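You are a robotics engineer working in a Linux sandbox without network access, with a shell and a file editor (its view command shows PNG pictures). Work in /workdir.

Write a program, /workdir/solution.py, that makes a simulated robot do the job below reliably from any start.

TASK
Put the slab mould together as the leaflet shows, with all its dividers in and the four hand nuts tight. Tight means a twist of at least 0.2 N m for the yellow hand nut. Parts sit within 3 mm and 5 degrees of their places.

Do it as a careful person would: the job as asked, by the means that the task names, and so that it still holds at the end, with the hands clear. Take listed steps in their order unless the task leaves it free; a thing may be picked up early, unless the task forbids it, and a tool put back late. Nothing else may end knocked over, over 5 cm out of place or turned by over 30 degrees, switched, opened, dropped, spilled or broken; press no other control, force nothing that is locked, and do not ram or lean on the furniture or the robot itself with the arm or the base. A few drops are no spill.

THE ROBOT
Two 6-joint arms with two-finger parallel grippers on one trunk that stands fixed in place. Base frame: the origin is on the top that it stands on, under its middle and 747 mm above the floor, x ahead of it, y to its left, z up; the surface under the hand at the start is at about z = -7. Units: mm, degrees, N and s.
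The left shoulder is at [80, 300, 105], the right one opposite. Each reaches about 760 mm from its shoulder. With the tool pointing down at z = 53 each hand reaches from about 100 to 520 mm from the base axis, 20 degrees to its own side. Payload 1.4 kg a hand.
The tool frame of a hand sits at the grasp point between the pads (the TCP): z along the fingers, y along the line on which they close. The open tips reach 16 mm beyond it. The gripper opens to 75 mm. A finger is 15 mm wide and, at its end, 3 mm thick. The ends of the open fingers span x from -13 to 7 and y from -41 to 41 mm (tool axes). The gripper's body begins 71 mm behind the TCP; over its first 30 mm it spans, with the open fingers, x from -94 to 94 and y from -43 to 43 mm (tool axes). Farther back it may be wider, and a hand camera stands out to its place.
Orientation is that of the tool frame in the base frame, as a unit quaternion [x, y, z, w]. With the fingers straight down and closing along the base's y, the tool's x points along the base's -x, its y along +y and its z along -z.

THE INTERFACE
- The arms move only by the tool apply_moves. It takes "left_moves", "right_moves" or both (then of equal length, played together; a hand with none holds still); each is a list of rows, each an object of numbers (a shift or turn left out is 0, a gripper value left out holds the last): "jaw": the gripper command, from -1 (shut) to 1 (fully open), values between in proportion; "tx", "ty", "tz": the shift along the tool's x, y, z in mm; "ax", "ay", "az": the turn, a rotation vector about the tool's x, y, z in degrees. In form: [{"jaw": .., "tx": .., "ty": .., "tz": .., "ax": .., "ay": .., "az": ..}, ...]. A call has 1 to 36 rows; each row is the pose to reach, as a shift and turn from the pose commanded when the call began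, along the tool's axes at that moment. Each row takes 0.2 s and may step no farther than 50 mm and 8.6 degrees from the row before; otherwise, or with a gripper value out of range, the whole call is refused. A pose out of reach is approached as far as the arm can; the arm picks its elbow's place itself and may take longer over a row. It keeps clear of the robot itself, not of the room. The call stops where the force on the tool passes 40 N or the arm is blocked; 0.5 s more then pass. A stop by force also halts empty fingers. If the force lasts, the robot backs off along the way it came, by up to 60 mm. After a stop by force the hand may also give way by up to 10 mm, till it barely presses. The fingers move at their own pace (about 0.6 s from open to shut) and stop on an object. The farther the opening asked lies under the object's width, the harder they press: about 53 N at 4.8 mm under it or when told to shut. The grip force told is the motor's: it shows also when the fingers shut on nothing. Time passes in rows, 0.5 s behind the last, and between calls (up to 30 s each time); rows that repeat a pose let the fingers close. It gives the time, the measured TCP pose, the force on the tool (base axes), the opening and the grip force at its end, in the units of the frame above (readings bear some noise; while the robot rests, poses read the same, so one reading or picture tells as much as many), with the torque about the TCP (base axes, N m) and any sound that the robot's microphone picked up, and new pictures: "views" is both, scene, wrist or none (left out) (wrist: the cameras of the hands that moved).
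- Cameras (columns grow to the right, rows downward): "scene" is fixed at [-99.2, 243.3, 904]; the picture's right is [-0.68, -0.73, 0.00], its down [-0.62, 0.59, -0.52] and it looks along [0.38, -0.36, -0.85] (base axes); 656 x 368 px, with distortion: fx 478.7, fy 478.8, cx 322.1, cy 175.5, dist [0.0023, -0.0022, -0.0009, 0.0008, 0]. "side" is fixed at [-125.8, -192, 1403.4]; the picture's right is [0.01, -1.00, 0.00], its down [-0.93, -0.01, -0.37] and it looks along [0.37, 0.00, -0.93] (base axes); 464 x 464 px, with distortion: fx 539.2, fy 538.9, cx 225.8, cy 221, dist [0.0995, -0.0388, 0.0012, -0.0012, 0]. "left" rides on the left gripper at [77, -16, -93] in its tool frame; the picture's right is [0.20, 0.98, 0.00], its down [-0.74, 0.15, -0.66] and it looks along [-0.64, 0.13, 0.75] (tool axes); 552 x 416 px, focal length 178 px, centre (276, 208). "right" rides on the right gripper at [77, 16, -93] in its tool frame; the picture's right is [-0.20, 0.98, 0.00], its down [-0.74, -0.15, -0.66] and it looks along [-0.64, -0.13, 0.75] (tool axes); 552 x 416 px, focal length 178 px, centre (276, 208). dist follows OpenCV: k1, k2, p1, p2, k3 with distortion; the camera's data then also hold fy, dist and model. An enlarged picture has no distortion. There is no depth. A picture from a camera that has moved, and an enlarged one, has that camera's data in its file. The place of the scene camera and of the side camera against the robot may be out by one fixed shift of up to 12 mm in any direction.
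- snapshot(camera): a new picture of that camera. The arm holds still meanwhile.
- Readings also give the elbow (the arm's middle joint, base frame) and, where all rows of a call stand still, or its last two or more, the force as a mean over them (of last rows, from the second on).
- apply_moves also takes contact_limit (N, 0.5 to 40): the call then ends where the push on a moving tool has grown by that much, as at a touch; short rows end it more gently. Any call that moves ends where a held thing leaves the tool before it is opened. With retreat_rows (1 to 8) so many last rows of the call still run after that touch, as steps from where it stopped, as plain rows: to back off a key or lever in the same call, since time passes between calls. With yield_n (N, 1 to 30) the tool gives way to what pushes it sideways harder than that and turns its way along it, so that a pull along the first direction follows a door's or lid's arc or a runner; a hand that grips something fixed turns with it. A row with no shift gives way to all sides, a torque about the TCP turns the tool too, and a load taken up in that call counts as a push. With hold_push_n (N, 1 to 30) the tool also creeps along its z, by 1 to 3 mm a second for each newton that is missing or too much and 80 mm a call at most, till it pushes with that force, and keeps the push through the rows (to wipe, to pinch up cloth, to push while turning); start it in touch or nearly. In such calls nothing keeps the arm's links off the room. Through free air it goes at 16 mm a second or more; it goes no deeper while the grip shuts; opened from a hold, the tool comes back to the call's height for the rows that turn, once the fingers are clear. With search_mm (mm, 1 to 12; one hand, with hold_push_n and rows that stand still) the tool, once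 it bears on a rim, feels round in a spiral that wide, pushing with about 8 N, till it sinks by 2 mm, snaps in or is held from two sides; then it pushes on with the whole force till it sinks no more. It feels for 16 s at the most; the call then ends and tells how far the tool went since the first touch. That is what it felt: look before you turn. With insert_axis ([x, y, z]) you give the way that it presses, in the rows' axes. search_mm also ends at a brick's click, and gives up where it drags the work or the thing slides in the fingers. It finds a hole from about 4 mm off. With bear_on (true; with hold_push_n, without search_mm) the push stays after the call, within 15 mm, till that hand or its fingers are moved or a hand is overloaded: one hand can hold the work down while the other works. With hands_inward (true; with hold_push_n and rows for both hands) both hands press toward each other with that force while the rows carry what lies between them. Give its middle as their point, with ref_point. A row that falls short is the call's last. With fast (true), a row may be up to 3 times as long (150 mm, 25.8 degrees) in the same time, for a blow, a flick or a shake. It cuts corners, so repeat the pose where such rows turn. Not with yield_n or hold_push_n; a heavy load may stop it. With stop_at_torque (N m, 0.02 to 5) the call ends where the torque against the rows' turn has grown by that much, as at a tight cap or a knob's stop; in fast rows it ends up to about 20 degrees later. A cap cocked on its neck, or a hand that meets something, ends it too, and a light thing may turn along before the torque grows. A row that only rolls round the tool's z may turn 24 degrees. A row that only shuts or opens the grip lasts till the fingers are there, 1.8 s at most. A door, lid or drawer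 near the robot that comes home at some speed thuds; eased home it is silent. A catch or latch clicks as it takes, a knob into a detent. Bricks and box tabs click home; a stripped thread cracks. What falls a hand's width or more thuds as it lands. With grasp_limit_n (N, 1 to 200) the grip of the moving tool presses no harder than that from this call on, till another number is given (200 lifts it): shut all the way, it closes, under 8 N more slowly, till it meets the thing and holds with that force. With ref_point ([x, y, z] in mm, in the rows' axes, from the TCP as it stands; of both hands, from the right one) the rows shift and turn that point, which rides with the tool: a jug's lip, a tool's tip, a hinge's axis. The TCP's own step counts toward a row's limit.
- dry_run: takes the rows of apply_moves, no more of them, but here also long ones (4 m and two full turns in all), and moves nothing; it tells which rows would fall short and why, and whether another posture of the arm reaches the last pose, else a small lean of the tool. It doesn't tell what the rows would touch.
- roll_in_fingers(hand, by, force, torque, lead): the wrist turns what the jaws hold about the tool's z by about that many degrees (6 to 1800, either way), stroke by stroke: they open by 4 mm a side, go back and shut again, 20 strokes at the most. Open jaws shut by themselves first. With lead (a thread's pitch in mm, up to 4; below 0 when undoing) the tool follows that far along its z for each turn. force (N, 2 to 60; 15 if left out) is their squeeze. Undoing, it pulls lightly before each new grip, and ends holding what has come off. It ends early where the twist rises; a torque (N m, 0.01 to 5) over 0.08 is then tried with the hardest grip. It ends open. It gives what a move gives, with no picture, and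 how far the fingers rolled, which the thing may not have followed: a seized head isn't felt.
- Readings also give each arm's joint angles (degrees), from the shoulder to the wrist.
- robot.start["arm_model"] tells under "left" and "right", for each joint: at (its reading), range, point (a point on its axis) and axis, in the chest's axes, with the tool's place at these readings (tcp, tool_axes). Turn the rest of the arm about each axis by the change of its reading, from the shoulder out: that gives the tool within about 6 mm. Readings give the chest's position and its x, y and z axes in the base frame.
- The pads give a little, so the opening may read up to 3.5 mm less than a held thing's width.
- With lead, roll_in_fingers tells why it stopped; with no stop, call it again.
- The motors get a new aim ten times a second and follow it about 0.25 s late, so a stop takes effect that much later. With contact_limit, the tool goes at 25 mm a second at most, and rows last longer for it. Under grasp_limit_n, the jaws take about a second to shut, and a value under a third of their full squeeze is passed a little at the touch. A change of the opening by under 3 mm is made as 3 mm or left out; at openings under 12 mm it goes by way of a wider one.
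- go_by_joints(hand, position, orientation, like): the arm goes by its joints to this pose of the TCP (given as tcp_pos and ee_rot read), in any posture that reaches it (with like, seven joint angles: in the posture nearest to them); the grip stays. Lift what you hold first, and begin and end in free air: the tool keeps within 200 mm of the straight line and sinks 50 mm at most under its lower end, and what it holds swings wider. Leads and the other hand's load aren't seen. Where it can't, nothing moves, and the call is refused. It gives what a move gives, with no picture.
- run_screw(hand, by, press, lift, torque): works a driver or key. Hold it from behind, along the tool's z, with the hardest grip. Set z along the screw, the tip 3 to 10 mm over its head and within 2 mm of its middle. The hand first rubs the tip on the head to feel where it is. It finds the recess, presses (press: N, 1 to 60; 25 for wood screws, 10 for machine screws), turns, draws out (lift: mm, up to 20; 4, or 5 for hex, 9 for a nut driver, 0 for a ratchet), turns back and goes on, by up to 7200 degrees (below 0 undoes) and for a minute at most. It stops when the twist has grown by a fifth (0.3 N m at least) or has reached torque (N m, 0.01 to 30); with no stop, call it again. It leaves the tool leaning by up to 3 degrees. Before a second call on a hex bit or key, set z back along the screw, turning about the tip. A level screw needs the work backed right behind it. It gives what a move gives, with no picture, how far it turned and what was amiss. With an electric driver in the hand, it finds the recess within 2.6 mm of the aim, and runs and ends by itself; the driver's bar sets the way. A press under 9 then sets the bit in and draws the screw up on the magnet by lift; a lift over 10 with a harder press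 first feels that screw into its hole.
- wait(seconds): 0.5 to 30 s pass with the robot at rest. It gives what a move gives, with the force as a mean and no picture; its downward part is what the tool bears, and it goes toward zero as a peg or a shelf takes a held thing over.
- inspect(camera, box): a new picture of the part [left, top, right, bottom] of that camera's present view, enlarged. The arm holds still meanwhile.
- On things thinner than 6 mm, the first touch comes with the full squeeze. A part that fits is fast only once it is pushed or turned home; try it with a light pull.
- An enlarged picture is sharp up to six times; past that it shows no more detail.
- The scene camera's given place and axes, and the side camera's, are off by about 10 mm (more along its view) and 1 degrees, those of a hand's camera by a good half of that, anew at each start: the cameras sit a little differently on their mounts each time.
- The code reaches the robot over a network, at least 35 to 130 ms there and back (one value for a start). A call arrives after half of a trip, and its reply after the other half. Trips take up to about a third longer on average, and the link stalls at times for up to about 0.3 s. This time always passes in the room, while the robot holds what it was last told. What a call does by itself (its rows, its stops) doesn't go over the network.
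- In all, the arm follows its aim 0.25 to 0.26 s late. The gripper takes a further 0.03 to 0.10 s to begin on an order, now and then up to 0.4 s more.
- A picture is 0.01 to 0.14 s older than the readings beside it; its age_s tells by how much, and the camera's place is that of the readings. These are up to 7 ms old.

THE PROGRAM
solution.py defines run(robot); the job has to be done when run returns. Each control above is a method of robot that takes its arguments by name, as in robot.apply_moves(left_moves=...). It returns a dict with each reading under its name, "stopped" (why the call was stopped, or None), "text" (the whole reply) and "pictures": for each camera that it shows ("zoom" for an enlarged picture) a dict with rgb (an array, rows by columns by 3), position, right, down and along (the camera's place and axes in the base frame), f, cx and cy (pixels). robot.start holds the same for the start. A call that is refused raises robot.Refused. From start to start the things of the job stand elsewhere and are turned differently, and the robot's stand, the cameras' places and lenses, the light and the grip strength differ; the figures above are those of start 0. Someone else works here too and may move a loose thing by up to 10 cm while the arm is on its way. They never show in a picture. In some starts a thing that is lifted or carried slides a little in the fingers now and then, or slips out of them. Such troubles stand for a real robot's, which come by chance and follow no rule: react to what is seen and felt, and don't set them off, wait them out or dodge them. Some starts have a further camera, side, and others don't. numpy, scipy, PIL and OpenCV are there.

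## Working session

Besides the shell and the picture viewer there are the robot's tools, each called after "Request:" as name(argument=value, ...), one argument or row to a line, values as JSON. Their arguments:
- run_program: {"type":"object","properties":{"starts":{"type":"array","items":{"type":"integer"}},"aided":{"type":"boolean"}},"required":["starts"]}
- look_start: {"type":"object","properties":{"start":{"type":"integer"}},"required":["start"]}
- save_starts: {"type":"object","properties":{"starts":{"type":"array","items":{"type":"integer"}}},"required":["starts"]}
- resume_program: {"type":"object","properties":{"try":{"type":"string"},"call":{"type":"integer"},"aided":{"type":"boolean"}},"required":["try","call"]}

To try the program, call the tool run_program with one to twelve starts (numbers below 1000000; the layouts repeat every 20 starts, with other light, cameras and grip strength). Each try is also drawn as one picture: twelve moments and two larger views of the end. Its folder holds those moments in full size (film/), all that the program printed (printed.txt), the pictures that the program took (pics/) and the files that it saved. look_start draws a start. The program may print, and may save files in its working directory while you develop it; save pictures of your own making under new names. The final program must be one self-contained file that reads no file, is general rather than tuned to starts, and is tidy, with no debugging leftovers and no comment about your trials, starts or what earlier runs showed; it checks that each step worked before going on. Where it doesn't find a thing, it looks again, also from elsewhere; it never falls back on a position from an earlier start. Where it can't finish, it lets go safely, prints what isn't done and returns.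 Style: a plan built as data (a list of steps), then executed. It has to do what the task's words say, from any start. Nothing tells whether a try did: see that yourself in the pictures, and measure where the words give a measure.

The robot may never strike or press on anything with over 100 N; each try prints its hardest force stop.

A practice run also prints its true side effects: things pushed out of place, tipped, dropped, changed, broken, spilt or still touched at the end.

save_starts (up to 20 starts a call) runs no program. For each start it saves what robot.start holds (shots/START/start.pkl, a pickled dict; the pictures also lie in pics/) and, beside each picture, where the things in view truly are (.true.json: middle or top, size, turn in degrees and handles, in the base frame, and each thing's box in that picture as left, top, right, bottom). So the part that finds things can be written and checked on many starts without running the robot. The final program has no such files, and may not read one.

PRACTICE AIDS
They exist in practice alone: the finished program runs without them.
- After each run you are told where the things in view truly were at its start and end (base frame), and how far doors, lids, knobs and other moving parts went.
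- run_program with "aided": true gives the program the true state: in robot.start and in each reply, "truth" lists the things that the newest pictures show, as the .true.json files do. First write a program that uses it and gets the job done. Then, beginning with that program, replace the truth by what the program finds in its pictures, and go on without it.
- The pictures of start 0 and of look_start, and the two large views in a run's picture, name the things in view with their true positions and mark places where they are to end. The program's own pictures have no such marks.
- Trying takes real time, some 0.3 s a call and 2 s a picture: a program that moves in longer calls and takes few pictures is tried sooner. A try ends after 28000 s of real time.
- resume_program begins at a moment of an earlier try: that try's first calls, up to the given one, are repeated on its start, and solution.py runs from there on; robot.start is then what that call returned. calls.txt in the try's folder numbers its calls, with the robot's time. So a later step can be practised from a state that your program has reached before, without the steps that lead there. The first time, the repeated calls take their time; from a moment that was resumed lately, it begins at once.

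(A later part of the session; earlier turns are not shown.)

Request:
run_program(
  starts=[41,43,47,49,50,51,53,59],
)

```text
start 41: the program ran to its end; ended at 1424 s after 1488 calls; force stops 0; side effects: none; picture: runs/018_start41/film.png
truly, at the start (base frame, mm): long mould wall middle [305.0, -269.0, 29.0], turned 0.0 degrees; short mould wall middle [467.0, 105.0, 21.0], turned 90.0 degrees; long mould wall middle [305.0, -227.0, 29.0], turned 0.0 degrees; short mould wall middle [306.0, -143.0, 29.0], turned 0.0 degrees; long divider middle [352.0, 454.0, 25.0], turned 13.0 degrees; long divider middle [360.0, 423.0, 25.0], turned 13.0 degrees; short divider middle [367.0, 392.0, 25.0], turned 13.0 degrees; short divider middle [374.0, 360.0, 25.0], turned 13.0 degrees; short divider middle [381.0, 329.0, 25.0], turned 13.0 degrees; short divider middle [388.0, 298.0, 25.0], turned 13.0 degrees; clamp bar middle [295.0, -342.0, 3.0], turned -4.0 degrees; clamp bar middle [379.0, -419.0, 3.0], turned -174.0 degrees; yellow hand nut middle [581.0, 492.0, 4.0], turned 19.0 degrees; yellow hand nut middle [554.0, 403.0, 4.0], turned -152.0 degrees; yellow hand nut middle [393.0, 604.0, 4.0], turned 134.0 degrees; yellow hand nut middle [354.0, 556.0, 4.0], turned -3.0 degrees
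truly, at the end (base frame, mm): long mould wall middle [218.0, 73.0, 33.0], turned -90.0 degrees; short mould wall middle [306.0, 188.0, 33.0], turned 180.0 degrees; long mould wall middle [392.0, 72.0, 33.0], turned 90.0 degrees; short mould wall middle [304.0, -43.0, 33.0], turned 0.0 degrees; long divider middle [332.0, 72.0, 37.0], turned -90.0 degrees; long divider middle [278.0, 72.0, 37.0], turned -90.0 degrees; short divider middle [305.0, 50.0, 37.0], turned 0.0 degrees; short divider middle [305.0, 138.0, 37.0], turned -1.0 degrees; short divider middle [304.0, 6.0, 37.0], turned 0.0 degrees; short divider middle [305.0, 94.0, 37.0], turned 0.0 degrees; clamp bar middle [218.0, 73.0, 63.0], turned 90.0 degrees; clamp bar middle [392.0, 72.0, 63.0], turned -90.0 degrees; yellow hand nut middle [581.0, 492.0, 4.0], turned 19.0 degrees; yellow hand nut middle [554.0, 403.0, 4.0], turned -152.0 degrees; yellow hand nut middle [218.0, -66.0, 81.0], turned -97.0 degrees; yellow hand nut middle [219.0, 212.0, 81.0], turned 173.0 degrees
put in hand nut 3: the hand nut is not where it was
put in hand nut 3: the hand nut is not where it was
put in hand nut 3: the hand nut is not where it was
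put in hand nut 3: the hand nut is not where it was
put in hand nut 3: the hand nut is not where it was
Not done: put in hand nut 3; put in hand nut 4; tighten hand nut 1; tighten hand nut 4; tighten hand nut 2; tighten hand nut 3; check that hand nut 3 is still tight; check that hand nut 4 is still tight; check that hand nut 1 is still tight; check that hand nut 2 is still tight; take the hands away.
real s 1785 cpu 97 calls 1488

start 43: the program ran to its end; ended at 1607 s after 1572 calls; force stops 0; side effects: none; picture: runs/018_start43/film.png
truly, at the start (base frame, mm): long mould wall middle [338.0, -291.0, 26.0], turned 2.0 degrees; short mould wall middle [457.0, -342.0, 18.0], turned 173.0 degrees; long mould wall middle [336.0, -249.0, 26.0], turned 2.0 degrees; short mould wall middle [333.0, -165.0, 26.0], turned 2.0 degrees; long divider middle [311.0, 451.0, 22.0], turned 5.0 degrees; long divider middle [313.0, 420.0, 22.0], turned 5.0 degrees; short divider middle [316.0, 388.0, 22.0], turned 5.0 degrees; short divider middle [319.0, 356.0, 22.0], turned 5.0 degrees; short divider middle [322.0, 324.0, 22.0], turned 5.0 degrees; short divider middle [324.0, 292.0, 22.0], turned 5.0 degrees; clamp bar middle [390.0, -503.0, 0.0], turned 165.0 degrees; clamp bar middle [367.0, -401.0, 0.0], turned -1.0 degrees; yellow hand nut middle [401.0, 519.0, 1.0], turned -130.0 degrees; yellow hand nut middle [158.0, 514.0, 1.0], turned -147.0 degrees; yellow hand nut middle [611.0, 316.0, 1.0], turned 92.0 degrees; yellow hand nut middle [465.0, 517.0, 1.0], turned 111.0 degrees
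truly, at the end (base frame, mm): long mould wall middle [208.0, 45.0, 30.0], turned -90.0 degrees; short mould wall middle [295.0, 162.0, 30.0], turned -180.0 degrees; long mould wall middle [382.0, 46.0, 30.0], turned 90.0 degrees; short mould wall middle [295.0, -70.0, 30.0], turned 0.0 degrees; long divider middle [267.0, 46.0, 34.0], turned -90.0 degrees; long divider middle [321.0, 46.0, 34.0], turned -90.0 degrees; short divider middle [295.0, 24.0, 34.0], turned 0.0 degrees; short divider middle [294.0, -21.0, 34.0], turned 0.0 degrees; short divider middle [294.0, 112.0, 34.0], turned 0.0 degrees; short divider middle [294.0, 67.0, 34.0], turned 0.0 degrees; clamp bar middle [382.0, 46.0, 60.0], turned -90.0 degrees; clamp bar middle [208.0, 45.0, 60.0], turned 90.0 degrees; yellow hand nut middle [209.0, -93.0, 78.0], turned 26.0 degrees; yellow hand nut middle [208.0, 185.0, 78.0], turned -8.0 degrees; yellow hand nut middle [611.0, 316.0, 1.0], turned 92.0 degrees; yellow hand nut middle [381.0, 185.0, 78.0], turned -43.0 degrees
put in hand nut 4: no way was found to bring a hand nut to its seat
put in hand nut 4: no way was found to bring a hand nut to its seat
put in hand nut 4: no way was found to bring a hand nut to its seat
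put in hand nut 4: no way was found to bring a hand nut to its seat
put in hand nut 4: no way was found to bring a hand nut to its seat
Not done: put in hand nut 4; tighten hand nut 1; tighten hand nut 4; tighten hand nut 2; tighten hand nut 3; check that hand nut 3 is still tight; check that hand nut 4 is still tight; check that hand nut 1 is still tight; check that hand nut 2 is still tight; take the hands away.
real s 2067 cpu 103 calls 1572

start 47: the program ran to its end; ended at 1993 s after 1848 calls; force stops 0; side effects: none; picture: runs/018_start47/film.png
truly, at the start (base frame, mm): long mould wall middle [370.0, -309.0, 30.0], turned 6.0 degrees; short mould wall middle [361.0, -226.0, 30.0], turned 6.0 degrees; long mould wall middle [248.0, -521.0, 22.0], turned 151.0 degrees; short mould wall middle [356.0, -184.0, 30.0], turned 6.0 degrees; long divider middle [346.0, 396.0, 26.0], turned -4.0 degrees; long divider middle [344.0, 364.0, 26.0], turned -4.0 degrees; short divider middle [342.0, 333.0, 26.0], turned -4.0 degrees; short divider middle [340.0, 301.0, 26.0], turned -4.0 degrees; short divider middle [338.0, 269.0, 26.0], turned -4.0 degrees; short divider middle [336.0, 237.0, 26.0], turned -4.0 degrees; clamp bar middle [311.0, -374.0, 4.0], turned -3.0 degrees; clamp bar middle [322.0, -417.0, 4.0], turned -2.0 degrees; yellow hand nut middle [460.0, 282.0, 5.0], turned -54.0 degrees; yellow hand nut middle [187.0, 340.0, 5.0], turned 103.0 degrees; yellow hand nut middle [271.0, 471.0, 5.0], turned 139.0 degrees; yellow hand nut middle [378.0, 451.0, 5.0], turned -139.0 degrees
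truly, at the end (base frame, mm): long mould wall middle [368.0, 30.0, 34.0], turned 89.0 degrees; short mould wall middle [279.0, -83.0, 34.0], turned -1.0 degrees; long mould wall middle [194.0, 34.0, 34.0], turned -91.0 degrees; short mould wall middle [284.0, 148.0, 34.0], turned 179.0 degrees; long divider middle [308.0, 32.0, 38.0], turned -91.0 degrees; long divider middle [254.0, 33.0, 38.0], turned -91.0 degrees; short divider middle [279.0, -34.0, 38.0], turned -1.0 degrees; short divider middle [282.0, 54.0, 38.0], turned -1.0 degrees; short divider middle [283.0, 98.0, 38.0], turned -1.0 degrees; short divider middle [281.0, 10.0, 38.0], turned -1.0 degrees; clamp bar middle [195.0, 34.0, 64.0], turned 88.0 degrees; clamp bar middle [369.0, 31.0, 64.0], turned 89.0 degrees; yellow hand nut middle [192.0, -104.0, 77.0], turned -45.0 degrees; yellow hand nut middle [371.0, 170.0, 77.0], turned 61.0 degrees; yellow hand nut middle [365.0, -108.0, 77.0], turned 109.0 degrees; yellow hand nut middle [198.0, 174.0, 77.0], turned -163.0 degrees
check that hand nut 2 is still tight: stopped in row 3 (left hand): the held thing left the tool; the commanded pose is now the measured one
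The slab mould is together and its four hand nuts are tight.
real s 4088 cpu 92 calls 1848

start 49: the program ran to its end; ended at 1991 s after 1783 calls; force stops 0; side effects: none; picture: runs/018_start49/film.png
truly, at the start (base frame, mm): long mould wall middle [360.0, -287.0, 31.0], turned 1.0 degrees; short mould wall middle [358.0, -203.0, 31.0], turned 1.0 degrees; long mould wall middle [359.0, -245.0, 31.0], turned 1.0 degrees; short mould wall middle [358.0, -161.0, 31.0], turned 1.0 degrees; long divider middle [386.0, 433.0, 27.0], turned 5.0 degrees; long divider middle [388.0, 401.0, 27.0], turned 5.0 degrees; short divider middle [391.0, 369.0, 27.0], turned 5.0 degrees; short divider middle [394.0, 337.0, 27.0], turned 5.0 degrees; short divider middle [396.0, 305.0, 27.0], turned 5.0 degrees; short divider middle [399.0, 273.0, 27.0], turned 5.0 degrees; clamp bar middle [505.0, -379.0, 5.0], turned -179.0 degrees; clamp bar middle [268.0, -484.0, 5.0], turned -169.0 degrees; yellow hand nut middle [504.0, 513.0, 6.0], turned 121.0 degrees; yellow hand nut middle [312.0, 561.0, 6.0], turned -155.0 degrees; yellow hand nut middle [541.0, 384.0, 6.0], turned -35.0 degrees; yellow hand nut middle [299.0, 503.0, 6.0], turned -57.0 degrees
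truly, at the end (base frame, mm): long mould wall middle [252.0, 53.0, 35.0], turned -90.0 degrees; short mould wall middle [340.0, -62.0, 35.0], turned 0.0 degrees; long mould wall middle [426.0, 54.0, 35.0], turned 90.0 degrees; short mould wall middle [338.0, 169.0, 35.0], turned -180.0 degrees; long divider middle [312.0, 53.0, 39.0], turned -89.0 degrees; long divider middle [366.0, 54.0, 39.0], turned -90.0 degrees; short divider middle [338.0, 119.0, 39.0], turned 1.0 degrees; short divider middle [339.0, -13.0, 39.0], turned 1.0 degrees; short divider middle [339.0, 76.0, 39.0], turned 1.0 degrees; short divider middle [340.0, 31.0, 39.0], turned 1.0 degrees; clamp bar middle [425.0, 54.0, 65.0], turned -90.0 degrees; clamp bar middle [253.0, 53.0, 65.0], turned -90.0 degrees; yellow hand nut middle [426.0, -85.0, 77.0], turned 125.0 degrees; yellow hand nut middle [252.0, 192.0, 77.0], turned 169.0 degrees; yellow hand nut middle [425.0, 193.0, 77.0], turned -101.0 degrees; yellow hand nut middle [253.0, -86.0, 77.0], turned -160.0 degrees
The slab mould is together and its four hand nuts are tight.
real s 3788 cpu 95 calls 1783

start 50: the program ran to its end; ended at 2000 s after 1769 calls; force stops 0; side effects: none; picture: runs/018_start50/film.png
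truly, at the start (base frame, mm): long mould wall middle [317.0, -405.0, 31.0], turned 3.0 degrees; short mould wall middle [313.0, -321.0, 31.0], turned 3.0 degrees; long mould wall middle [315.0, -363.0, 31.0], turned 3.0 degrees; short mould wall middle [311.0, -279.0, 31.0], turned 3.0 degrees; long divider middle [370.0, 336.0, 27.0], turned -2.0 degrees; long divider middle [369.0, 304.0, 27.0], turned -2.0 degrees; short divider middle [368.0, 272.0, 27.0], turned -2.0 degrees; short divider middle [367.0, 240.0, 27.0], turned -2.0 degrees; short divider middle [366.0, 208.0, 27.0], turned -2.0 degrees; short divider middle [365.0, 176.0, 27.0], turned -2.0 degrees; clamp bar middle [307.0, -547.0, 5.0], turned 178.0 degrees; clamp bar middle [433.0, -463.0, 5.0], turned 2.0 degrees; yellow hand nut middle [553.0, 490.0, 5.0], turned -107.0 degrees; yellow hand nut middle [292.0, 513.0, 5.0], turned -97.0 degrees; yellow hand nut middle [374.0, 474.0, 5.0], turned -52.0 degrees; yellow hand nut middle [311.0, 416.0, 5.0], turned 106.0 degrees
truly, at the end (base frame, mm): long mould wall middle [255.0, -38.0, 35.0], turned -89.0 degrees; short mould wall middle [341.0, 79.0, 35.0], turned -179.0 degrees; long mould wall middle [429.0, -36.0, 35.0], turned 91.0 degrees; short mould wall middle [343.0, -153.0, 35.0], turned 1.0 degrees; long divider middle [369.0, -37.0, 39.0], turned -90.0 degrees; long divider middle [315.0, -37.0, 39.0], turned -90.0 degrees; short divider middle [342.0, 29.0, 39.0], turned 0.0 degrees; short divider middle [343.0, -59.0, 39.0], turned 0.0 degrees; short divider middle [342.0, -15.0, 39.0], turned 0.0 degrees; short divider middle [343.0, -103.0, 39.0], turned 1.0 degrees; clamp bar middle [256.0, -39.0, 65.0], turned -90.0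 degrees; clamp bar middle [429.0, -35.0, 65.0], turned 90.0 degrees; yellow hand nut middle [430.0, -175.0, 77.0], turned 92.0 degrees; yellow hand nut middle [427.0, 103.0, 77.0], turned -176.0 degrees; yellow hand nut middle [257.0, -177.0, 77.0], turned 166.0 degrees; yellow hand nut middle [254.0, 101.0, 77.0], turned 89.0 degrees
tighten hand nut 2: stopped in row 12 (left hand): the held thing left the tool; the commanded pose is now the measured one
The slab mould is together and its four hand nuts are tight.
real s 3708 cpu 92 calls 1769

start 51: the program ran to its end; ended at 2014 s after 1856 calls; force stops 0; side effects: none; picture: runs/018_start51/film.png
truly, at the start (base frame, mm): long mould wall middle [317.0, -258.0, 26.0], turned -4.0 degrees; short mould wall middle [323.0, -175.0, 26.0], turned -4.0 degrees; long mould wall middle [320.0, -217.0, 26.0], turned -4.0 degrees; short mould wall middle [326.0, -133.0, 26.0], turned -4.0 degrees; long divider middle [353.0, 446.0, 22.0], turned 3.0 degrees; long divider middle [355.0, 414.0, 22.0], turned 3.0 degrees; short divider middle [357.0, 382.0, 22.0], turned 3.0 degrees; short divider middle [359.0, 350.0, 22.0], turned 3.0 degrees; short divider middle [360.0, 318.0, 22.0], turned 3.0 degrees; short divider middle [362.0, 286.0, 22.0], turned 3.0 degrees; clamp bar middle [346.0, -322.0, 0.0], turned 1.0 degrees; clamp bar middle [212.0, -434.0, 0.0], turned 174.0 degrees; yellow hand nut middle [408.0, 512.0, 1.0], turned -121.0 degrees; yellow hand nut middle [224.0, 308.0, 1.0], turned 23.0 degrees; yellow hand nut middle [546.0, 569.0, 1.0], turned 131.0 degrees; yellow hand nut middle [267.0, 527.0, 1.0], turned 170.0 degrees
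truly, at the end (base frame, mm): long mould wall middle [223.0, 75.0, 30.0], turned -89.0 degrees; short mould wall middle [311.0, -39.0, 30.0], turned 1.0 degrees; long mould wall middle [397.0, 78.0, 30.0], turned 91.0 degrees; short mould wall middle [307.0, 192.0, 30.0], turned -179.0 degrees; long divider middle [282.0, 76.0, 34.0], turned -89.0 degrees; long divider middle [336.0, 77.0, 34.0], turned -89.0 degrees; short divider middle [310.0, 54.0, 34.0], turned 1.0 degrees; short divider middle [308.0, 143.0, 34.0], turned 1.0 degrees; short divider middle [309.0, 99.0, 34.0], turned 1.0 degrees; short divider middle [310.0, 10.0, 34.0], turned 1.0 degrees; clamp bar middle [396.0, 77.0, 60.0], turned 91.0 degrees; clamp bar middle [224.0, 74.0, 60.0], turned -89.0 degrees; yellow hand nut middle [221.0, 214.0, 73.0], turned -131.0 degrees; yellow hand nut middle [394.0, 217.0, 73.0], turned 72.0 degrees; yellow hand nut middle [399.0, -61.0, 73.0], turned 65.0 degrees; yellow hand nut middle [226.0, -64.0, 73.0], turned 64.0 degrees
check that hand nut 2 is still tight: stopped in row 3 (left hand): the held thing left the tool; the commanded pose is now the measured one
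The slab mould is together and its four hand nuts are tight.
real s 4190 cpu 90 calls 1856

start 53: the program ran to its end; ended at 1562 s after 1420 calls; force stops 0; side effects: none; picture: runs/018_start53/film.png
truly, at the start (base frame, mm): long mould wall middle [316.0, -427.0, 30.0], turned 3.0 degrees; short mould wall middle [311.0, -343.0, 30.0], turned 3.0 degrees; long mould wall middle [314.0, -385.0, 30.0], turned 3.0 degrees; short mould wall middle [309.0, -301.0, 30.0], turned 3.0 degrees; long divider middle [351.0, 279.0, 26.0], turned -3.0 degrees; long divider middle [349.0, 247.0, 26.0], turned -3.0 degrees; short divider middle [347.0, 215.0, 26.0], turned -3.0 degrees; short divider middle [346.0, 183.0, 26.0], turned -3.0 degrees; short divider middle [344.0, 151.0, 26.0], turned -3.0 degrees; short divider middle [343.0, 119.0, 26.0], turned -3.0 degrees; clamp bar middle [334.0, -535.0, 4.0], turned -1.0 degrees; clamp bar middle [351.0, -607.0, 4.0], turned -10.0 degrees; yellow hand nut middle [545.0, 302.0, 4.0], turned -26.0 degrees; yellow hand nut middle [492.0, 317.0, 4.0], turned 6.0 degrees; yellow hand nut middle [574.0, 158.0, 4.0], turned 89.0 degrees; yellow hand nut middle [153.0, 123.0, 4.0], turned 66.0 degrees
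truly, at the end (base frame, mm): long mould wall middle [169.0, -87.0, 34.0], turned -93.0 degrees; short mould wall middle [250.0, -207.0, 34.0], turned -3.0 degrees; long mould wall middle [342.0, -95.0, 34.0], turned 87.0 degrees; short mould wall middle [261.0, 24.0, 34.0], turned 177.0 degrees; long divider middle [228.0, -90.0, 38.0], turned -93.0 degrees; long divider middle [282.0, -92.0, 38.0], turned -93.0 degrees; short divider middle [259.0, -25.0, 38.0], turned -3.0 degrees; short divider middle [257.0, -70.0, 38.0], turned -3.0 degrees; short divider middle [254.0, -114.0, 38.0], turned -3.0 degrees; short divider middle [252.0, -157.0, 38.0], turned -3.0 degrees; clamp bar middle [169.0, -87.0, 64.0], turned 87.0 degrees; clamp bar middle [341.0, -96.0, 64.0], turned 87.0 degrees; yellow hand nut middle [553.0, 303.0, 4.0], turned -26.0 degrees; yellow hand nut middle [348.0, 44.0, 82.0], turned -129.0 degrees; yellow hand nut middle [175.0, 52.0, 82.0], turned -83.0 degrees; yellow hand nut middle [335.0, -234.0, 82.0], turned -130.0 degrees
put in hand nut 4: out of reach
put in hand nut 4: out of reach
put in hand nut 4: out of reach
put in hand nut 4: out of reach
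put in hand nut 4: out of reach
Not done: put in hand nut 4; tighten hand nut 1; tighten hand nut 4; tighten hand nut 2; tighten hand nut 3; check that hand nut 3 is still tight; check that hand nut 4 is still tight; check that hand nut 1 is still tight; check that hand nut 2 is still tight; take the hands away.
real s 1884 cpu 89 calls 1420

start 59: the program ran to its end; ended at 2629 s after 2318 calls; force stops 0; side effects: none; picture: runs/018_start59/film.png
truly, at the start (base frame, mm): long mould wall middle [295.0, -318.0, 26.0], turned -6.0 degrees; short mould wall middle [483.0, -31.0, 18.0], turned -75.0 degrees; long mould wall middle [299.0, -276.0, 26.0], turned -6.0 degrees; short mould wall middle [309.0, -192.0, 26.0], turned -6.0 degrees; long divider middle [386.0, 412.0, 22.0], turned -9.0 degrees; long divider middle [381.0, 381.0, 22.0], turned -9.0 degrees; short divider middle [376.0, 349.0, 22.0], turned -9.0 degrees; short divider middle [370.0, 318.0, 22.0], turned -9.0 degrees; short divider middle [365.0, 286.0, 22.0], turned -9.0 degrees; short divider middle [360.0, 255.0, 22.0], turned -9.0 degrees; clamp bar middle [328.0, -375.0, 0.0], turned -1.0 degrees; clamp bar middle [397.0, -514.0, 0.0], turned 166.0 degrees; yellow hand nut middle [561.0, 357.0, 1.0], turned 46.0 degrees; yellow hand nut middle [190.0, 189.0, 1.0], turned 173.0 degrees; yellow hand nut middle [341.0, 499.0, 1.0], turned -74.0 degrees; yellow hand nut middle [508.0, 270.0, 1.0], turned -92.0 degrees
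truly, at the end (base frame, mm): long mould wall middle [242.0, 22.0, 30.0], turned -92.0 degrees; short mould wall middle [334.0, 134.0, 30.0], turned 178.0 degrees; long mould wall middle [416.0, 15.0, 30.0], turned 87.0 degrees; short mould wall middle [325.0, -97.0, 30.0], turned -2.0 degrees; long divider middle [356.0, 17.0, 34.0], turned -92.0 degrees; long divider middle [302.0, 20.0, 34.0], turned -92.0 degrees; short divider middle [332.0, 84.0, 34.0], turned -3.0 degrees; short divider middle [328.0, -4.0, 34.0], turned -2.0 degrees; short divider middle [326.0, -48.0, 34.0], turned -2.0 degrees; short divider middle [330.0, 41.0, 34.0], turned -2.0 degrees; clamp bar middle [415.0, 16.0, 60.0], turned 88.0 degrees; clamp bar middle [242.0, 22.0, 60.0], turned -92.0 degrees; yellow hand nut middle [237.0, -117.0, 73.0], turned -30.0 degrees; yellow hand nut middle [409.0, -124.0, 73.0], turned 167.0 degrees; yellow hand nut middle [249.0, 161.0, 73.0], turned -70.0 degrees; yellow hand nut middle [422.0, 154.0, 73.0], turned -127.0 degrees
put in long wall 2: no way was found to bring a long wall to its seat
put in long wall 2: no way was found to bring a long wall to its seat
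put in long wall 2: no way was found to bring a long wall to its seat
put in long divider 1: the long divider does not go into its seat
put in hand nut 4: out of reach
put in hand nut 4: out of reach
check that hand nut 2 is still tight: stopped in row 3 (left hand): the held thing left the tool; the commanded pose is now the measured one
The slab mould is together and its four hand nuts are tight.
real s 4833 cpu 270 calls 2318
```

```bash
cd /workdir && wc -l src/*.py dev/*.py && cat src/k_run.py && cat src/j_nuts.py
```

```text
    81 src/a_head.py
   135 src/b_shapes.py
   185 src/c_vision.py
   376 src/d_arm.py
   183 src/e_survey.py
   209 src/f_detect.py
   192 src/g_plan.py
   189 src/h_bench.py
   233 src/i_handle.py
   162 src/j_nuts.py
    73 src/k_run.py
    38 dev/arm0.py
     5 dev/build.py
    23 dev/det.py
     4 dev/ed.py
    33 dev/fake.py
    66 dev/geo2.py
    31 dev/geo_base.py
    65 dev/kin0.py
    10 dev/m.py
    20 dev/m1.py
     5 dev/m2.py
     7 dev/m3.py
    41 dev/m4.py
    11 dev/mont.py
    23 dev/pl.py
    26 dev/plan.py
    59 dev/rec.py
    14 dev/sh.py
    21 dev/sm.py
     8 dev/t.py
    82 dev/u.py
    92 dev/vis0.py
  2702 total


# ---------------------------------------------------------------- the plan

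Step = namedtuple("Step", "words action arguments")
TRIES = 5


def hands_clear(bench):
    for arm in bench.arms:
        bench.park(arm)


PLAN = [
    Step("find the base plate and learn the arms' errors", Bench.learn, ()),
    Step("find the parts", Bench.survey, ()),
    *(Step(f"put in {kind.name} {n + 1}", start_nut if kind is HAND_NUT else fit_part, (kind,))
      for kind in KINDS.values() for n in range(len(kind.seats))),
    *(Step(f"tighten hand nut {n + 1}", tighten_nut, (n,)) for n in (0, 3, 1, 2)),
    *(Step(f"check that hand nut {n + 1} is still tight", tighten_nut, (n,)) for n in (2, 3, 0, 1)),
    Step("take the hands away", hands_clear, ()),
]


def put_back(hold):
    """Returns a held part to where it was taken from; failing that, lowers it onto what lies beneath."""
    try:
        lift(hold)
        carry(hold, hold.part.pose)
        set_down(hold, hold.part.pose)
    except Trouble:
        if hold.gripped():
            drop = np.arange(5, hold.pose()[2, 3] + 10, 5)
            hold.arm.send([shift(z=-z) @ hold.arm.aim for z in drop], contact_limit=6)
    release(hold)


def let_go(bench):
    """Leaves both hands empty and out of the way."""
    if bench.hold and bench.hold.gripped():
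        with contextlib.suppress(Trouble):
            put_back(bench.hold)
    bench.hold = None
    for arm in bench.arms:
        with contextlib.suppress(Trouble):
            arm.back_off(CRUISE + 30)
        with contextlib.suppress(Trouble):
            bench.park(arm)


def carry_out(bench, step):
    """Does a step; after a trouble it lets go, looks the table over again and tries anew."""
    for attempt in range(TRIES):
        try:
            if attempt and bench.ground is not None:
                bench.survey(aside=7.0 * attempt - 17)
            step.action(bench, *step.arguments)
            dump(bench, step.words)
            return True
        except Trouble as trouble:
            print(f"{step.words}: {trouble}")
            note("! TROUBLE", bench.link.readings["time"], trouble)
            let_go(bench)
    return False


def run(robot):
    bench = Bench(robot)
    for done, step in enumerate(PLAN):
        if not carry_out(bench, step):
            print("Not done: " + "; ".join(left.words for left in PLAN[done:]) + ".")
            return
    print("The slab mould is together and its four hand nuts are tight.")


# ---------------------------------------------------------------- the hand nuts

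HAND_NUT = KINDS["hand nut"]
THREAD_START = 6.0
RUNNING_GRIP, SNUG_TWIST, FINAL_TWIST = 15, 0.15, 0.45


def arc(first, last, step):
    return np.linspace(first, last, int(abs(last - first) / step) + 2)[1:]


def start_nut(bench, kind):
    """Puts one more nut on its stud and gives it a first turn."""
    hold, hop = fetch(bench, kind)
    arm, seat = hop.arm, inv(bench.plate) @ hop.goal
    mouth = kind.entry - seat[2, 3]
    hold.sight()
    for sway in (0.3, 0.8, 1.2, 1.8):
        arm.settle(hold.tool_for(hold.plate @ seat, mouth + 4), 0.8, 2)
        hold.sight()
        note("lined up", hold.ends(seat).ravel())
        feel_in(hold, hold.plate @ seat, mouth + 2, THREAD_START - 3, sway)
        note("at mouth", (hold.ends(seat) - (0, 0, mouth)).ravel(), arm.read("wrist_force"))
        x, y, z = hold.ends(seat).mean(0)
        if np.hypot(x, y) < 2.5 and z < THREAD_START + 1.7:
            break
    else:
        raise Trouble("the hand nut does not go onto its stud")
    places = hold.plate @ seat @ hinge(2, arc(0, -230, 7))
    reach = arm.leeway(arm.joints_for(np.array([hold.tool_for(places, rise) for rise in (0, 26)]))).min(0)
    places = places[:max(1, np.argmin(np.r_[reach > 1, False]))]
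    arm.follow(arm.joints_for(hold.tool_for(places, z - 3.5)) + arm.trim)
    note("! turned", len(places) * 7, z, (inv(places[-1]) @ hold.pose())[:3, 3], arm.twist_on(places[-1]))
    arm.slide(hold.tool_for(places[-1], z + 3))
    note("! pulled", (inv(places[-1]) @ hold.pose())[2, 3], arm.read("wrist_force")[2])
    arm.slide(hold.tool_for(places[-1], z - 2))
    release(hold)
    off = seen_against(bench, arm, NUT, inv(hold.plate) @ places[-1] @ shift(z=THREAD_START), spread(1, 1, 1, 3, 3, 5))
    note("! nut left", untwist(off))
    bench.loose.remove(hold.part)
    bench.seated[kind.name, hop.seat] = Body(NUT, inv(hold.plate) @ places[-1] @ shift(z=THREAD_START))


class Spanner:
    """A hand that turns a nut on its stud, stroke by stroke. Turns are counted about the seat's z axis."""

    def __init__(self, bench, index):
        self.bench, self.seat = bench, HAND_NUT.seats[index]
        self.place = bench.plate @ self.seat
        self.nut = inv(self.seat) @ bench.seated.pop((HAND_NUT.name, index)).pose
        self.arm, self.grasp, self.first, self.last = self.best_stroke()

    def best_stroke(self):
        yaws = np.arange(0, 360, 5)
        places = np.array([self.place @ hinge(2, yaws, (0, 0, z)) for z in (0, 30)])
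        options = []
        for arm, (grasp, cost) in itertools.product(self.bench.arms, grasps_of(HAND_NUT._replace(period=360))):
            leeway = arm.leeway(arm.joints_for(places @ grasp)).min(0)
            for span in (180, 120, 60):
                least = ndimage.minimum_filter1d(leeway, span // 5 + 5, mode="wrap")
                middle = yaws[least.argmax()]
                if least.max() > 1:
                    options.append((cost + 6 / least.max() + 900 / span, arm, grasp, middle + span / 2, middle - span / 2))
        relief = self.bench.relief()
        for _, arm, grasp, first, last in sorted(options, key=lambda option: option[0]):
            if all(relief.admits(arm, self.place @ turn(z=yaw) @ grasp, open_for(HAND_NUT))
                   for yaw in arc(first + 20, last, 10)):
                return arm, grasp, first, last
        raise Trouble("no hand can turn a nut on this stud")

    def tool_at(self, yaw, rise=0.0):
        return self.place @ hinge(2, yaw, (0, 0, self.nut[2, 3] / 2 + rise)) @ self.grasp

    def turned(self):
        middle = (self.first + self.last) / 2
        return middle + wrap(yaw_of(inv(self.place) @ self.arm.tool() @ inv(self.grasp)) - middle)

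    def look(self):
        plate, fit = sight(self.bench, self.arm, NUT, lambda mould: mould @ self.seat @ self.nut,
                           spread(0.4, 0.4, 2.5, 1, 1, 12))
        if fit.support < 0.5:
            raise Lost("the hand nut is not on its stud")
        self.place = plate @ self.seat
        off = inv(self.place) @ fit.pose
        self.nut = shift(z=max(off[2, 3], 0)) @ turn(z=yaw_of(off))
        note("nut", fit.support, off[:3, 3], off[:2, 2] * 57)

    def turn_to(self, yaw, step, rise=0.0, rest=0, **options):
        yaws = np.r_[arc(self.turned(), yaw, step), [yaw] * rest]
        stop = self.arm.send(forward(self.arm.side, self.arm.joints_for(self.tool_at(yaws, rise))), **options)
        if stop and "torque" not in stop:
            raise Trouble(stop)
        return stop

    def take(self, force):
        """Swings the open hand back and shuts it between the nut's lobes."""
        self.turn_to(self.first + 10 - (self.first + 10 - yaw_of(self.nut)) % 60, 18, fast=True)
        if not 21 < self.arm.grip(0, force) < 29:
            raise Lost("the hand nut is not between the fingers")

    def let_go(self):
        self.nut = shift(z=self.nut[2, 3]) @ turn(z=self.turned())
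        self.arm.relax()
        self.arm.grip(open_for(HAND_NUT))

    def run_down(self):
        """One light stroke. Tells whether the nut began to bear."""
        self.take(RUNNING_GRIP)
        push = 2.5 * (self.nut[2, 3] > THREAD_START - 1.5)
        snug = self.turn_to(self.last, 7, -push, stop_at_torque=SNUG_TWIST)
        note("stroke", self.turned() - self.first, self.arm.twist_on(self.place), self.arm.opening())
        self.let_go()
        return bool(snug)

    def draw_up(self):
        """One slow stroke with the full grip, which ends once the nut is tight. Gives the last twist."""
        self.take(200)
        twists = [0.0]
        for yaw in arc(self.turned(), self.last, 4):
            self.arm.follow(self.arm.joints_for(self.tool_at([yaw] * 3)))
            twists.append(self.arm.twist_on(self.place))
            if min(twists[-2:]) > FINAL_TWIST or twists[-1] > 1.25 * FINAL_TWIST:
                break
        note("! draw", np.array(twists[1:]), self.turned() - yaw)
        self.let_go()
        return twists[-1]

    def tighten(self):
        arm = self.arm
        arm.jaw = open_for(HAND_NUT)
        self.bench.travel(arm, arm.joints_for(self.tool_at(self.first, 27)))
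        self.look()
        arm.slide(self.tool_at(self.first, 27), self.tool_at(self.first))
        snug = self.nut[2, 3] < 1.5
        for stroke in range(1, 4500 // int(self.first - self.last)):
            if snug:
                twist_now = self.draw_up()
                if twist_now > FINAL_TWIST:
                    break
                snug = twist_now > SNUG_TWIST
            else:
                snug = self.run_down()
            if snug or stroke % 4 == 0:
                self.look()
        else:
            raise Trouble("the hand nut does not get tight")
        arm.slide(self.tool_at(self.turned(), 27))
        self.look()
        note("! tight", self.nut[2, 3], stroke)
        if self.nut[2, 3] > SEATED_WITHIN:
            raise Trouble("the hand nut is stuck above the clamp bar")


def tighten_nut(bench, index):
    spanner = Spanner(bench, index)
    note("hop tighten nut", spanner.arm.name, untwist(spanner.grasp @ turn(y=180)), spanner.first - spanner.last)
    try:
        spanner.tighten()
    finally:
        bench.seated[HAND_NUT.name, index] = Body(NUT, spanner.seat @ spanner.nut)
```

```bash
cd /workdir && cat src/i_handle.py
```

```text
# ---------------------------------------------------------------- picking up and putting in

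SEATED_WITHIN = 2.4


class Lost(Trouble):
    """Something is not where it was thought to be."""


def close_up(shape):
    return FINGERTIPS if shape is NUT else AHEAD


def sight(bench, arm, shape, guess, doubt):
    """Sees a part and the mould in the same pictures, so that the arm's errors drop out.

    Gives the mould's pose and the part's fit. The guess is a function of the mould's pose.
    """
    part = Body(shape, guess(bench.plate))
    views = arm.look(close_up(shape))
    hidden = screened(views, [part, Body(STUD_SET, bench.plate)])
    mould = fit_pose(hidden, bench.mould(), bench.plate, resting_cov(views[0], bench.plate, 1.5, 0.4))
    note("mould", hidden, bench.mould(), mould, untwist(inv(bench.plate) @ mould.pose))
    if mould.support < 0.45:
        raise Lost("the mould is not where it was")
    views = screened(views + bench.onlookers(arm, mould.pose, [part]),
                     [Body(b.shape, mould.pose @ b.pose) for b in bench.mould()])
    fit = fit_pose(views, [Body(shape, HERE)], guess(mould.pose), doubt, search=len(views))
    note("sight", views, [Body(shape, HERE)], fit, untwist(inv(guess(mould.pose)) @ fit.pose))
    bench.plate = standing(between(bench.plate, mould.pose, 0.2), 0)
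    return mould.pose, fit


def end_offsets(shape, T):
    """Where a part's two lower ends are, counted from where they belong; T is its pose against its seat."""
    ends = np.outer((1, -1), (shape.high[0], 0, 0))
    return apply(T, ends) - ends


class Hold:
    """A part in a hand."""

    def __init__(self, bench, arm, part, grasp, in_tool):
        self.bench, self.arm, self.part, self.grasp = bench, arm, part, grasp
        self.in_tool = self.clamped(in_tool)
        self.plate = bench.plate

    def clamped(self, in_tool):
        """The nearest pose in which the part lies flat between the pads."""
        free = pose(tool_pose((0, 0, 0), yaw_of(self.grasp @ turn(z=90)) - 90)[:3, :3])
        off = untwist(inv(free) @ self.grasp @ in_tool @ free) * (1, 0, 1, 0, 1, 0)
        return inv(self.grasp) @ free @ twist(off) @ inv(free)

    def pose(self):
        return self.arm.tool() @ self.in_tool

    def tool_for(self, T, rise=0.0):
        return T @ shift(z=rise) @ inv(self.in_tool)

    def gripped(self):
        width = 2 * self.part.shape.high[1]
        return max(width - 4.5, 0.6) < self.arm.opening() < width + 3.5

    def check_grip(self):
        if not self.gripped():
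            raise Lost(f"the {self.part.kind.name} is not between the fingers")

    def sight(self):
        """Sees anew how the part sits in the fingers and where the mould is."""
        self.check_grip()
        tool, guess = self.arm.tool(), self.clamped(self.in_tool)
        doubt = carried(inv(guess) @ shift(z=7), spread(3, 0.5, 3, 0.3, 4, 0.3))
        self.plate, fit = sight(self.bench, self.arm, self.part.shape, lambda _: tool @ guess, doubt)
        note("held", fit.support, untwist(self.grasp @ inv(tool) @ fit.pose))
        if fit.support < 0.45:
            raise Trouble(f"the {self.part.kind.name} can't be made out in the fingers")
        self.in_tool = inv(tool) @ fit.pose

    def ends(self, seat):
        return end_offsets(self.part.shape, inv(self.plate @ seat) @ self.pose())


def see_part(bench, arm, part):
    """Where a standing part appears from the hand's present place; its distance follows from its level."""
    views = screened(arm.look(close_up(part.shape)), bench.bodies(part))
    fit = fit_pose(views, [Body(part.shape, HERE)], part.pose, resting_cov(views[0], part.pose, 3, 1.5))
    note("part", views, [Body(part.shape, HERE)], fit, untwist(inv(part.pose) @ fit.pose))
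    if fit.support < 0.55:
        raise Lost(f"the {part.kind.name} is not where it was")
    top = fit.pose @ shift(z=part.shape.high[2])
    ray = top[:3, 3] - views[0].pose[:3, 3]
    top[:3, 3] += 0.7 * (part.pose[2, 3] - fit.pose[2, 3]) * ray / ray[2]
    return standing(top, top[2, 3] - part.shape.high[2])


def pick(bench, arm, part, grasp):
    kind = part.kind
    arm.jaw = open_for(kind)
    bench.travel(arm, arm.joints_for(hover_rise(kind) @ part.pose @ grasp))
    seen = see_part(bench, arm, part)
    arm.slide(hover_rise(kind) @ seen @ grasp, shift(z=3) @ seen @ grasp)
    if arm.settle(seen @ grasp, 1.2, 2) > 5:
        raise Lost(f"something keeps the fingers from the {kind.name}")
    bench.hold = hold = Hold(bench, arm, part, grasp, inv(arm.tool()) @ seen)
    arm.grip(0)
    note("gripped", arm.opening(), untwist(grasp @ hold.in_tool))
    hold.check_grip()
    part.pose = standing(seen, part.pose[2, 3])
    lift(hold)
    return hold


def lift(hold):
    here = hold.pose()
    clear = hold.bench.relief(hold.part).clearing(hold.part.shape, standing(here, hold.part.pose[2, 3]))
    hold.arm.slide(shift(z=max(clear - here[2, 3], 0)) @ hold.arm.tool(), mm=10)
    hold.check_grip()


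def carry(hold, goal):
    """Brings the held part over its goal, clear of what stands round it."""
    bench, arm, part = hold.bench, hold.arm, hold.part
    rise = bench.relief(part).clearing(part.shape, goal) - goal[2, 3]
    posture = arm.joints_for(hold.tool_for(goal, rise))
    if arm.leeway(posture) < -3:
        raise Trouble(f"the {part.kind.name} sits in the fingers so that it can't reach its goal")
    bench.travel(arm, np.clip(posture, JOINT_LOW, JOINT_HIGH), apply(hold.in_tool, hull_points(part.shape)), part)
    hold.check_grip()


def release(hold):
    arm, kind = hold.arm, hold.part.kind
    here = arm.relax()
    arm.grip(open_for(kind) - 4)
    hold.bench.hold = None
    arm.slide(hover_rise(kind) @ here)


def shake(way, degrees):
    return way + np.outer((-1.0) ** np.arange(len(way)), DITHER[0]) * degrees / DITHER[0, 0]


def feel_in(hold, goal, top, bottom, sway):
    """Lowers the held part from one height over its goal to another, swaying so that its ends find their way in."""
    share = np.linspace(0, 1, 30)
    fade = sway * np.minimum(1, 5 * np.minimum(share + 0.1, 1 - share))
    x, y, yaw = fade * np.sin(2 * np.pi * np.outer((3, 7, 5), share))
    yaw *= np.degrees(0.7 / hold.part.shape.high[0])
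    places = hinge(2, yaw, np.c_[x, y, top + (bottom - top) * share])
    way = hold.arm.line(*hold.tool_for(goal @ places))
    hold.arm.follow([*shake(way, 0.3), way[-1]])


def enter(hold, seat, sway):
    """Lines the held part up over its seat and starts it in. Tells whether both its ends went in."""
    arm, mouth = hold.arm, hold.part.kind.entry - seat[2, 3]
    arm.settle(hold.tool_for(hold.plate @ seat, mouth + 5), 0.8, 2)
    hold.sight()
    note("lined up", hold.ends(seat).ravel())
    feel_in(hold, hold.plate @ seat, mouth + 2, mouth - 8, sway)
    hold.sight()
    note("at mouth", (hold.ends(seat) - (0, 0, mouth)).ravel(), arm.read("wrist_force"))
    return hold.ends(seat)[:, 2].max() < mouth - 3.5


def push_home(hold, seat):
    """Lowers the part, shaking it gently, till it goes no deeper. Tells whether it is seated."""
    arm = hold.arm
    before, height = np.inf, hold.ends(seat)[:, 2].mean()
    while height < before - 1.5:
        way = arm.line(hold.tool_for(hold.plate @ seat, max(height - 12, -5)), mm=1.2)
        arm.follow([*shake(np.r_[way, [way[-1]] * 3], 0.35), way[-1]])
        hold.check_grip()
        before, height = height, hold.ends(seat)[:, 2].mean()
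        note("down", hold.ends(seat).ravel(), arm.read("wrist_force"))
    hold.sight()
    note("end", hold.ends(seat).ravel())
    return np.abs(hold.ends(seat)).max() < SEATED_WITHIN + 1


def insert(hold, seat):
    hold.sight()
    for sway in (0.7, 0.7, 1.2, 0.4, 1.2, 0.7, 1.8):
        if enter(hold, seat, sway) and (push_home(hold, seat) or push_home(hold, seat)):
            return
    raise Trouble(f"the {hold.part.kind.name} does not go into its seat")


def set_down(hold, goal):
    arm = hold.arm
    rise = RACK_TOP - RACK_FLOOR + 2 if goal[2, 3] == RACK_FLOOR else 8
    arm.settle(hold.tool_for(goal, rise), 1.0, 2)
    feel_in(hold, goal, rise, -4, 0.1 * rise - 0.8)
    note("set down", untwist(inv(goal) @ hold.pose()))
    hold.part.pose = standing(hold.pose(), goal[2, 3])


def seen_against(bench, arm, shape, seat, doubt):
    """The pose, against its seat, of a part that has been let go there."""
    plate, fit = sight(bench, arm, shape, lambda mould: mould @ seat, doubt)
    if fit.support < 0.45:
        raise Lost("a part has not stayed where it was put")
    return inv(plate @ seat) @ fit.pose


def fetch(bench, kind):
    """Brings a part over a free seat, regrasping it on the way if need be. Gives the hold and the last hop."""
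    for _ in range(6):
        part, (hop, *_) = bench.choose(kind)
        note("hop", kind.name, hop.arm.name, untwist(hop.grasp @ turn(y=180)), hop.seat, hop.goal[:3, 3])
        hold = pick(bench, hop.arm, part, hop.grasp)
        carry(hold, hop.goal)
        if hop.seat is not None:
            return hold, hop
        set_down(hold, hop.goal)
        release(hold)
    raise Trouble(f"the {kind.name} gets no nearer to its seat")


def fit_part(bench, kind):
    """Puts one more wall, divider or bar into its seat."""
    hold, hop = fetch(bench, kind)
    seat = inv(bench.plate) @ hop.goal
    insert(hold, seat)
    release(hold)
    off = end_offsets(kind.shape, seen_against(bench, hop.arm, kind.shape, seat, spread(1, 1, 2, 1, 1, 0.5)))
    note("left", off.ravel())
    if np.abs(off).max() > SEATED_WITHIN:
        note("! NOT SEATED")
    bench.loose.remove(hold.part)
    bench.seated[kind.name, hop.seat] = Body(kind.shape, seat)
```

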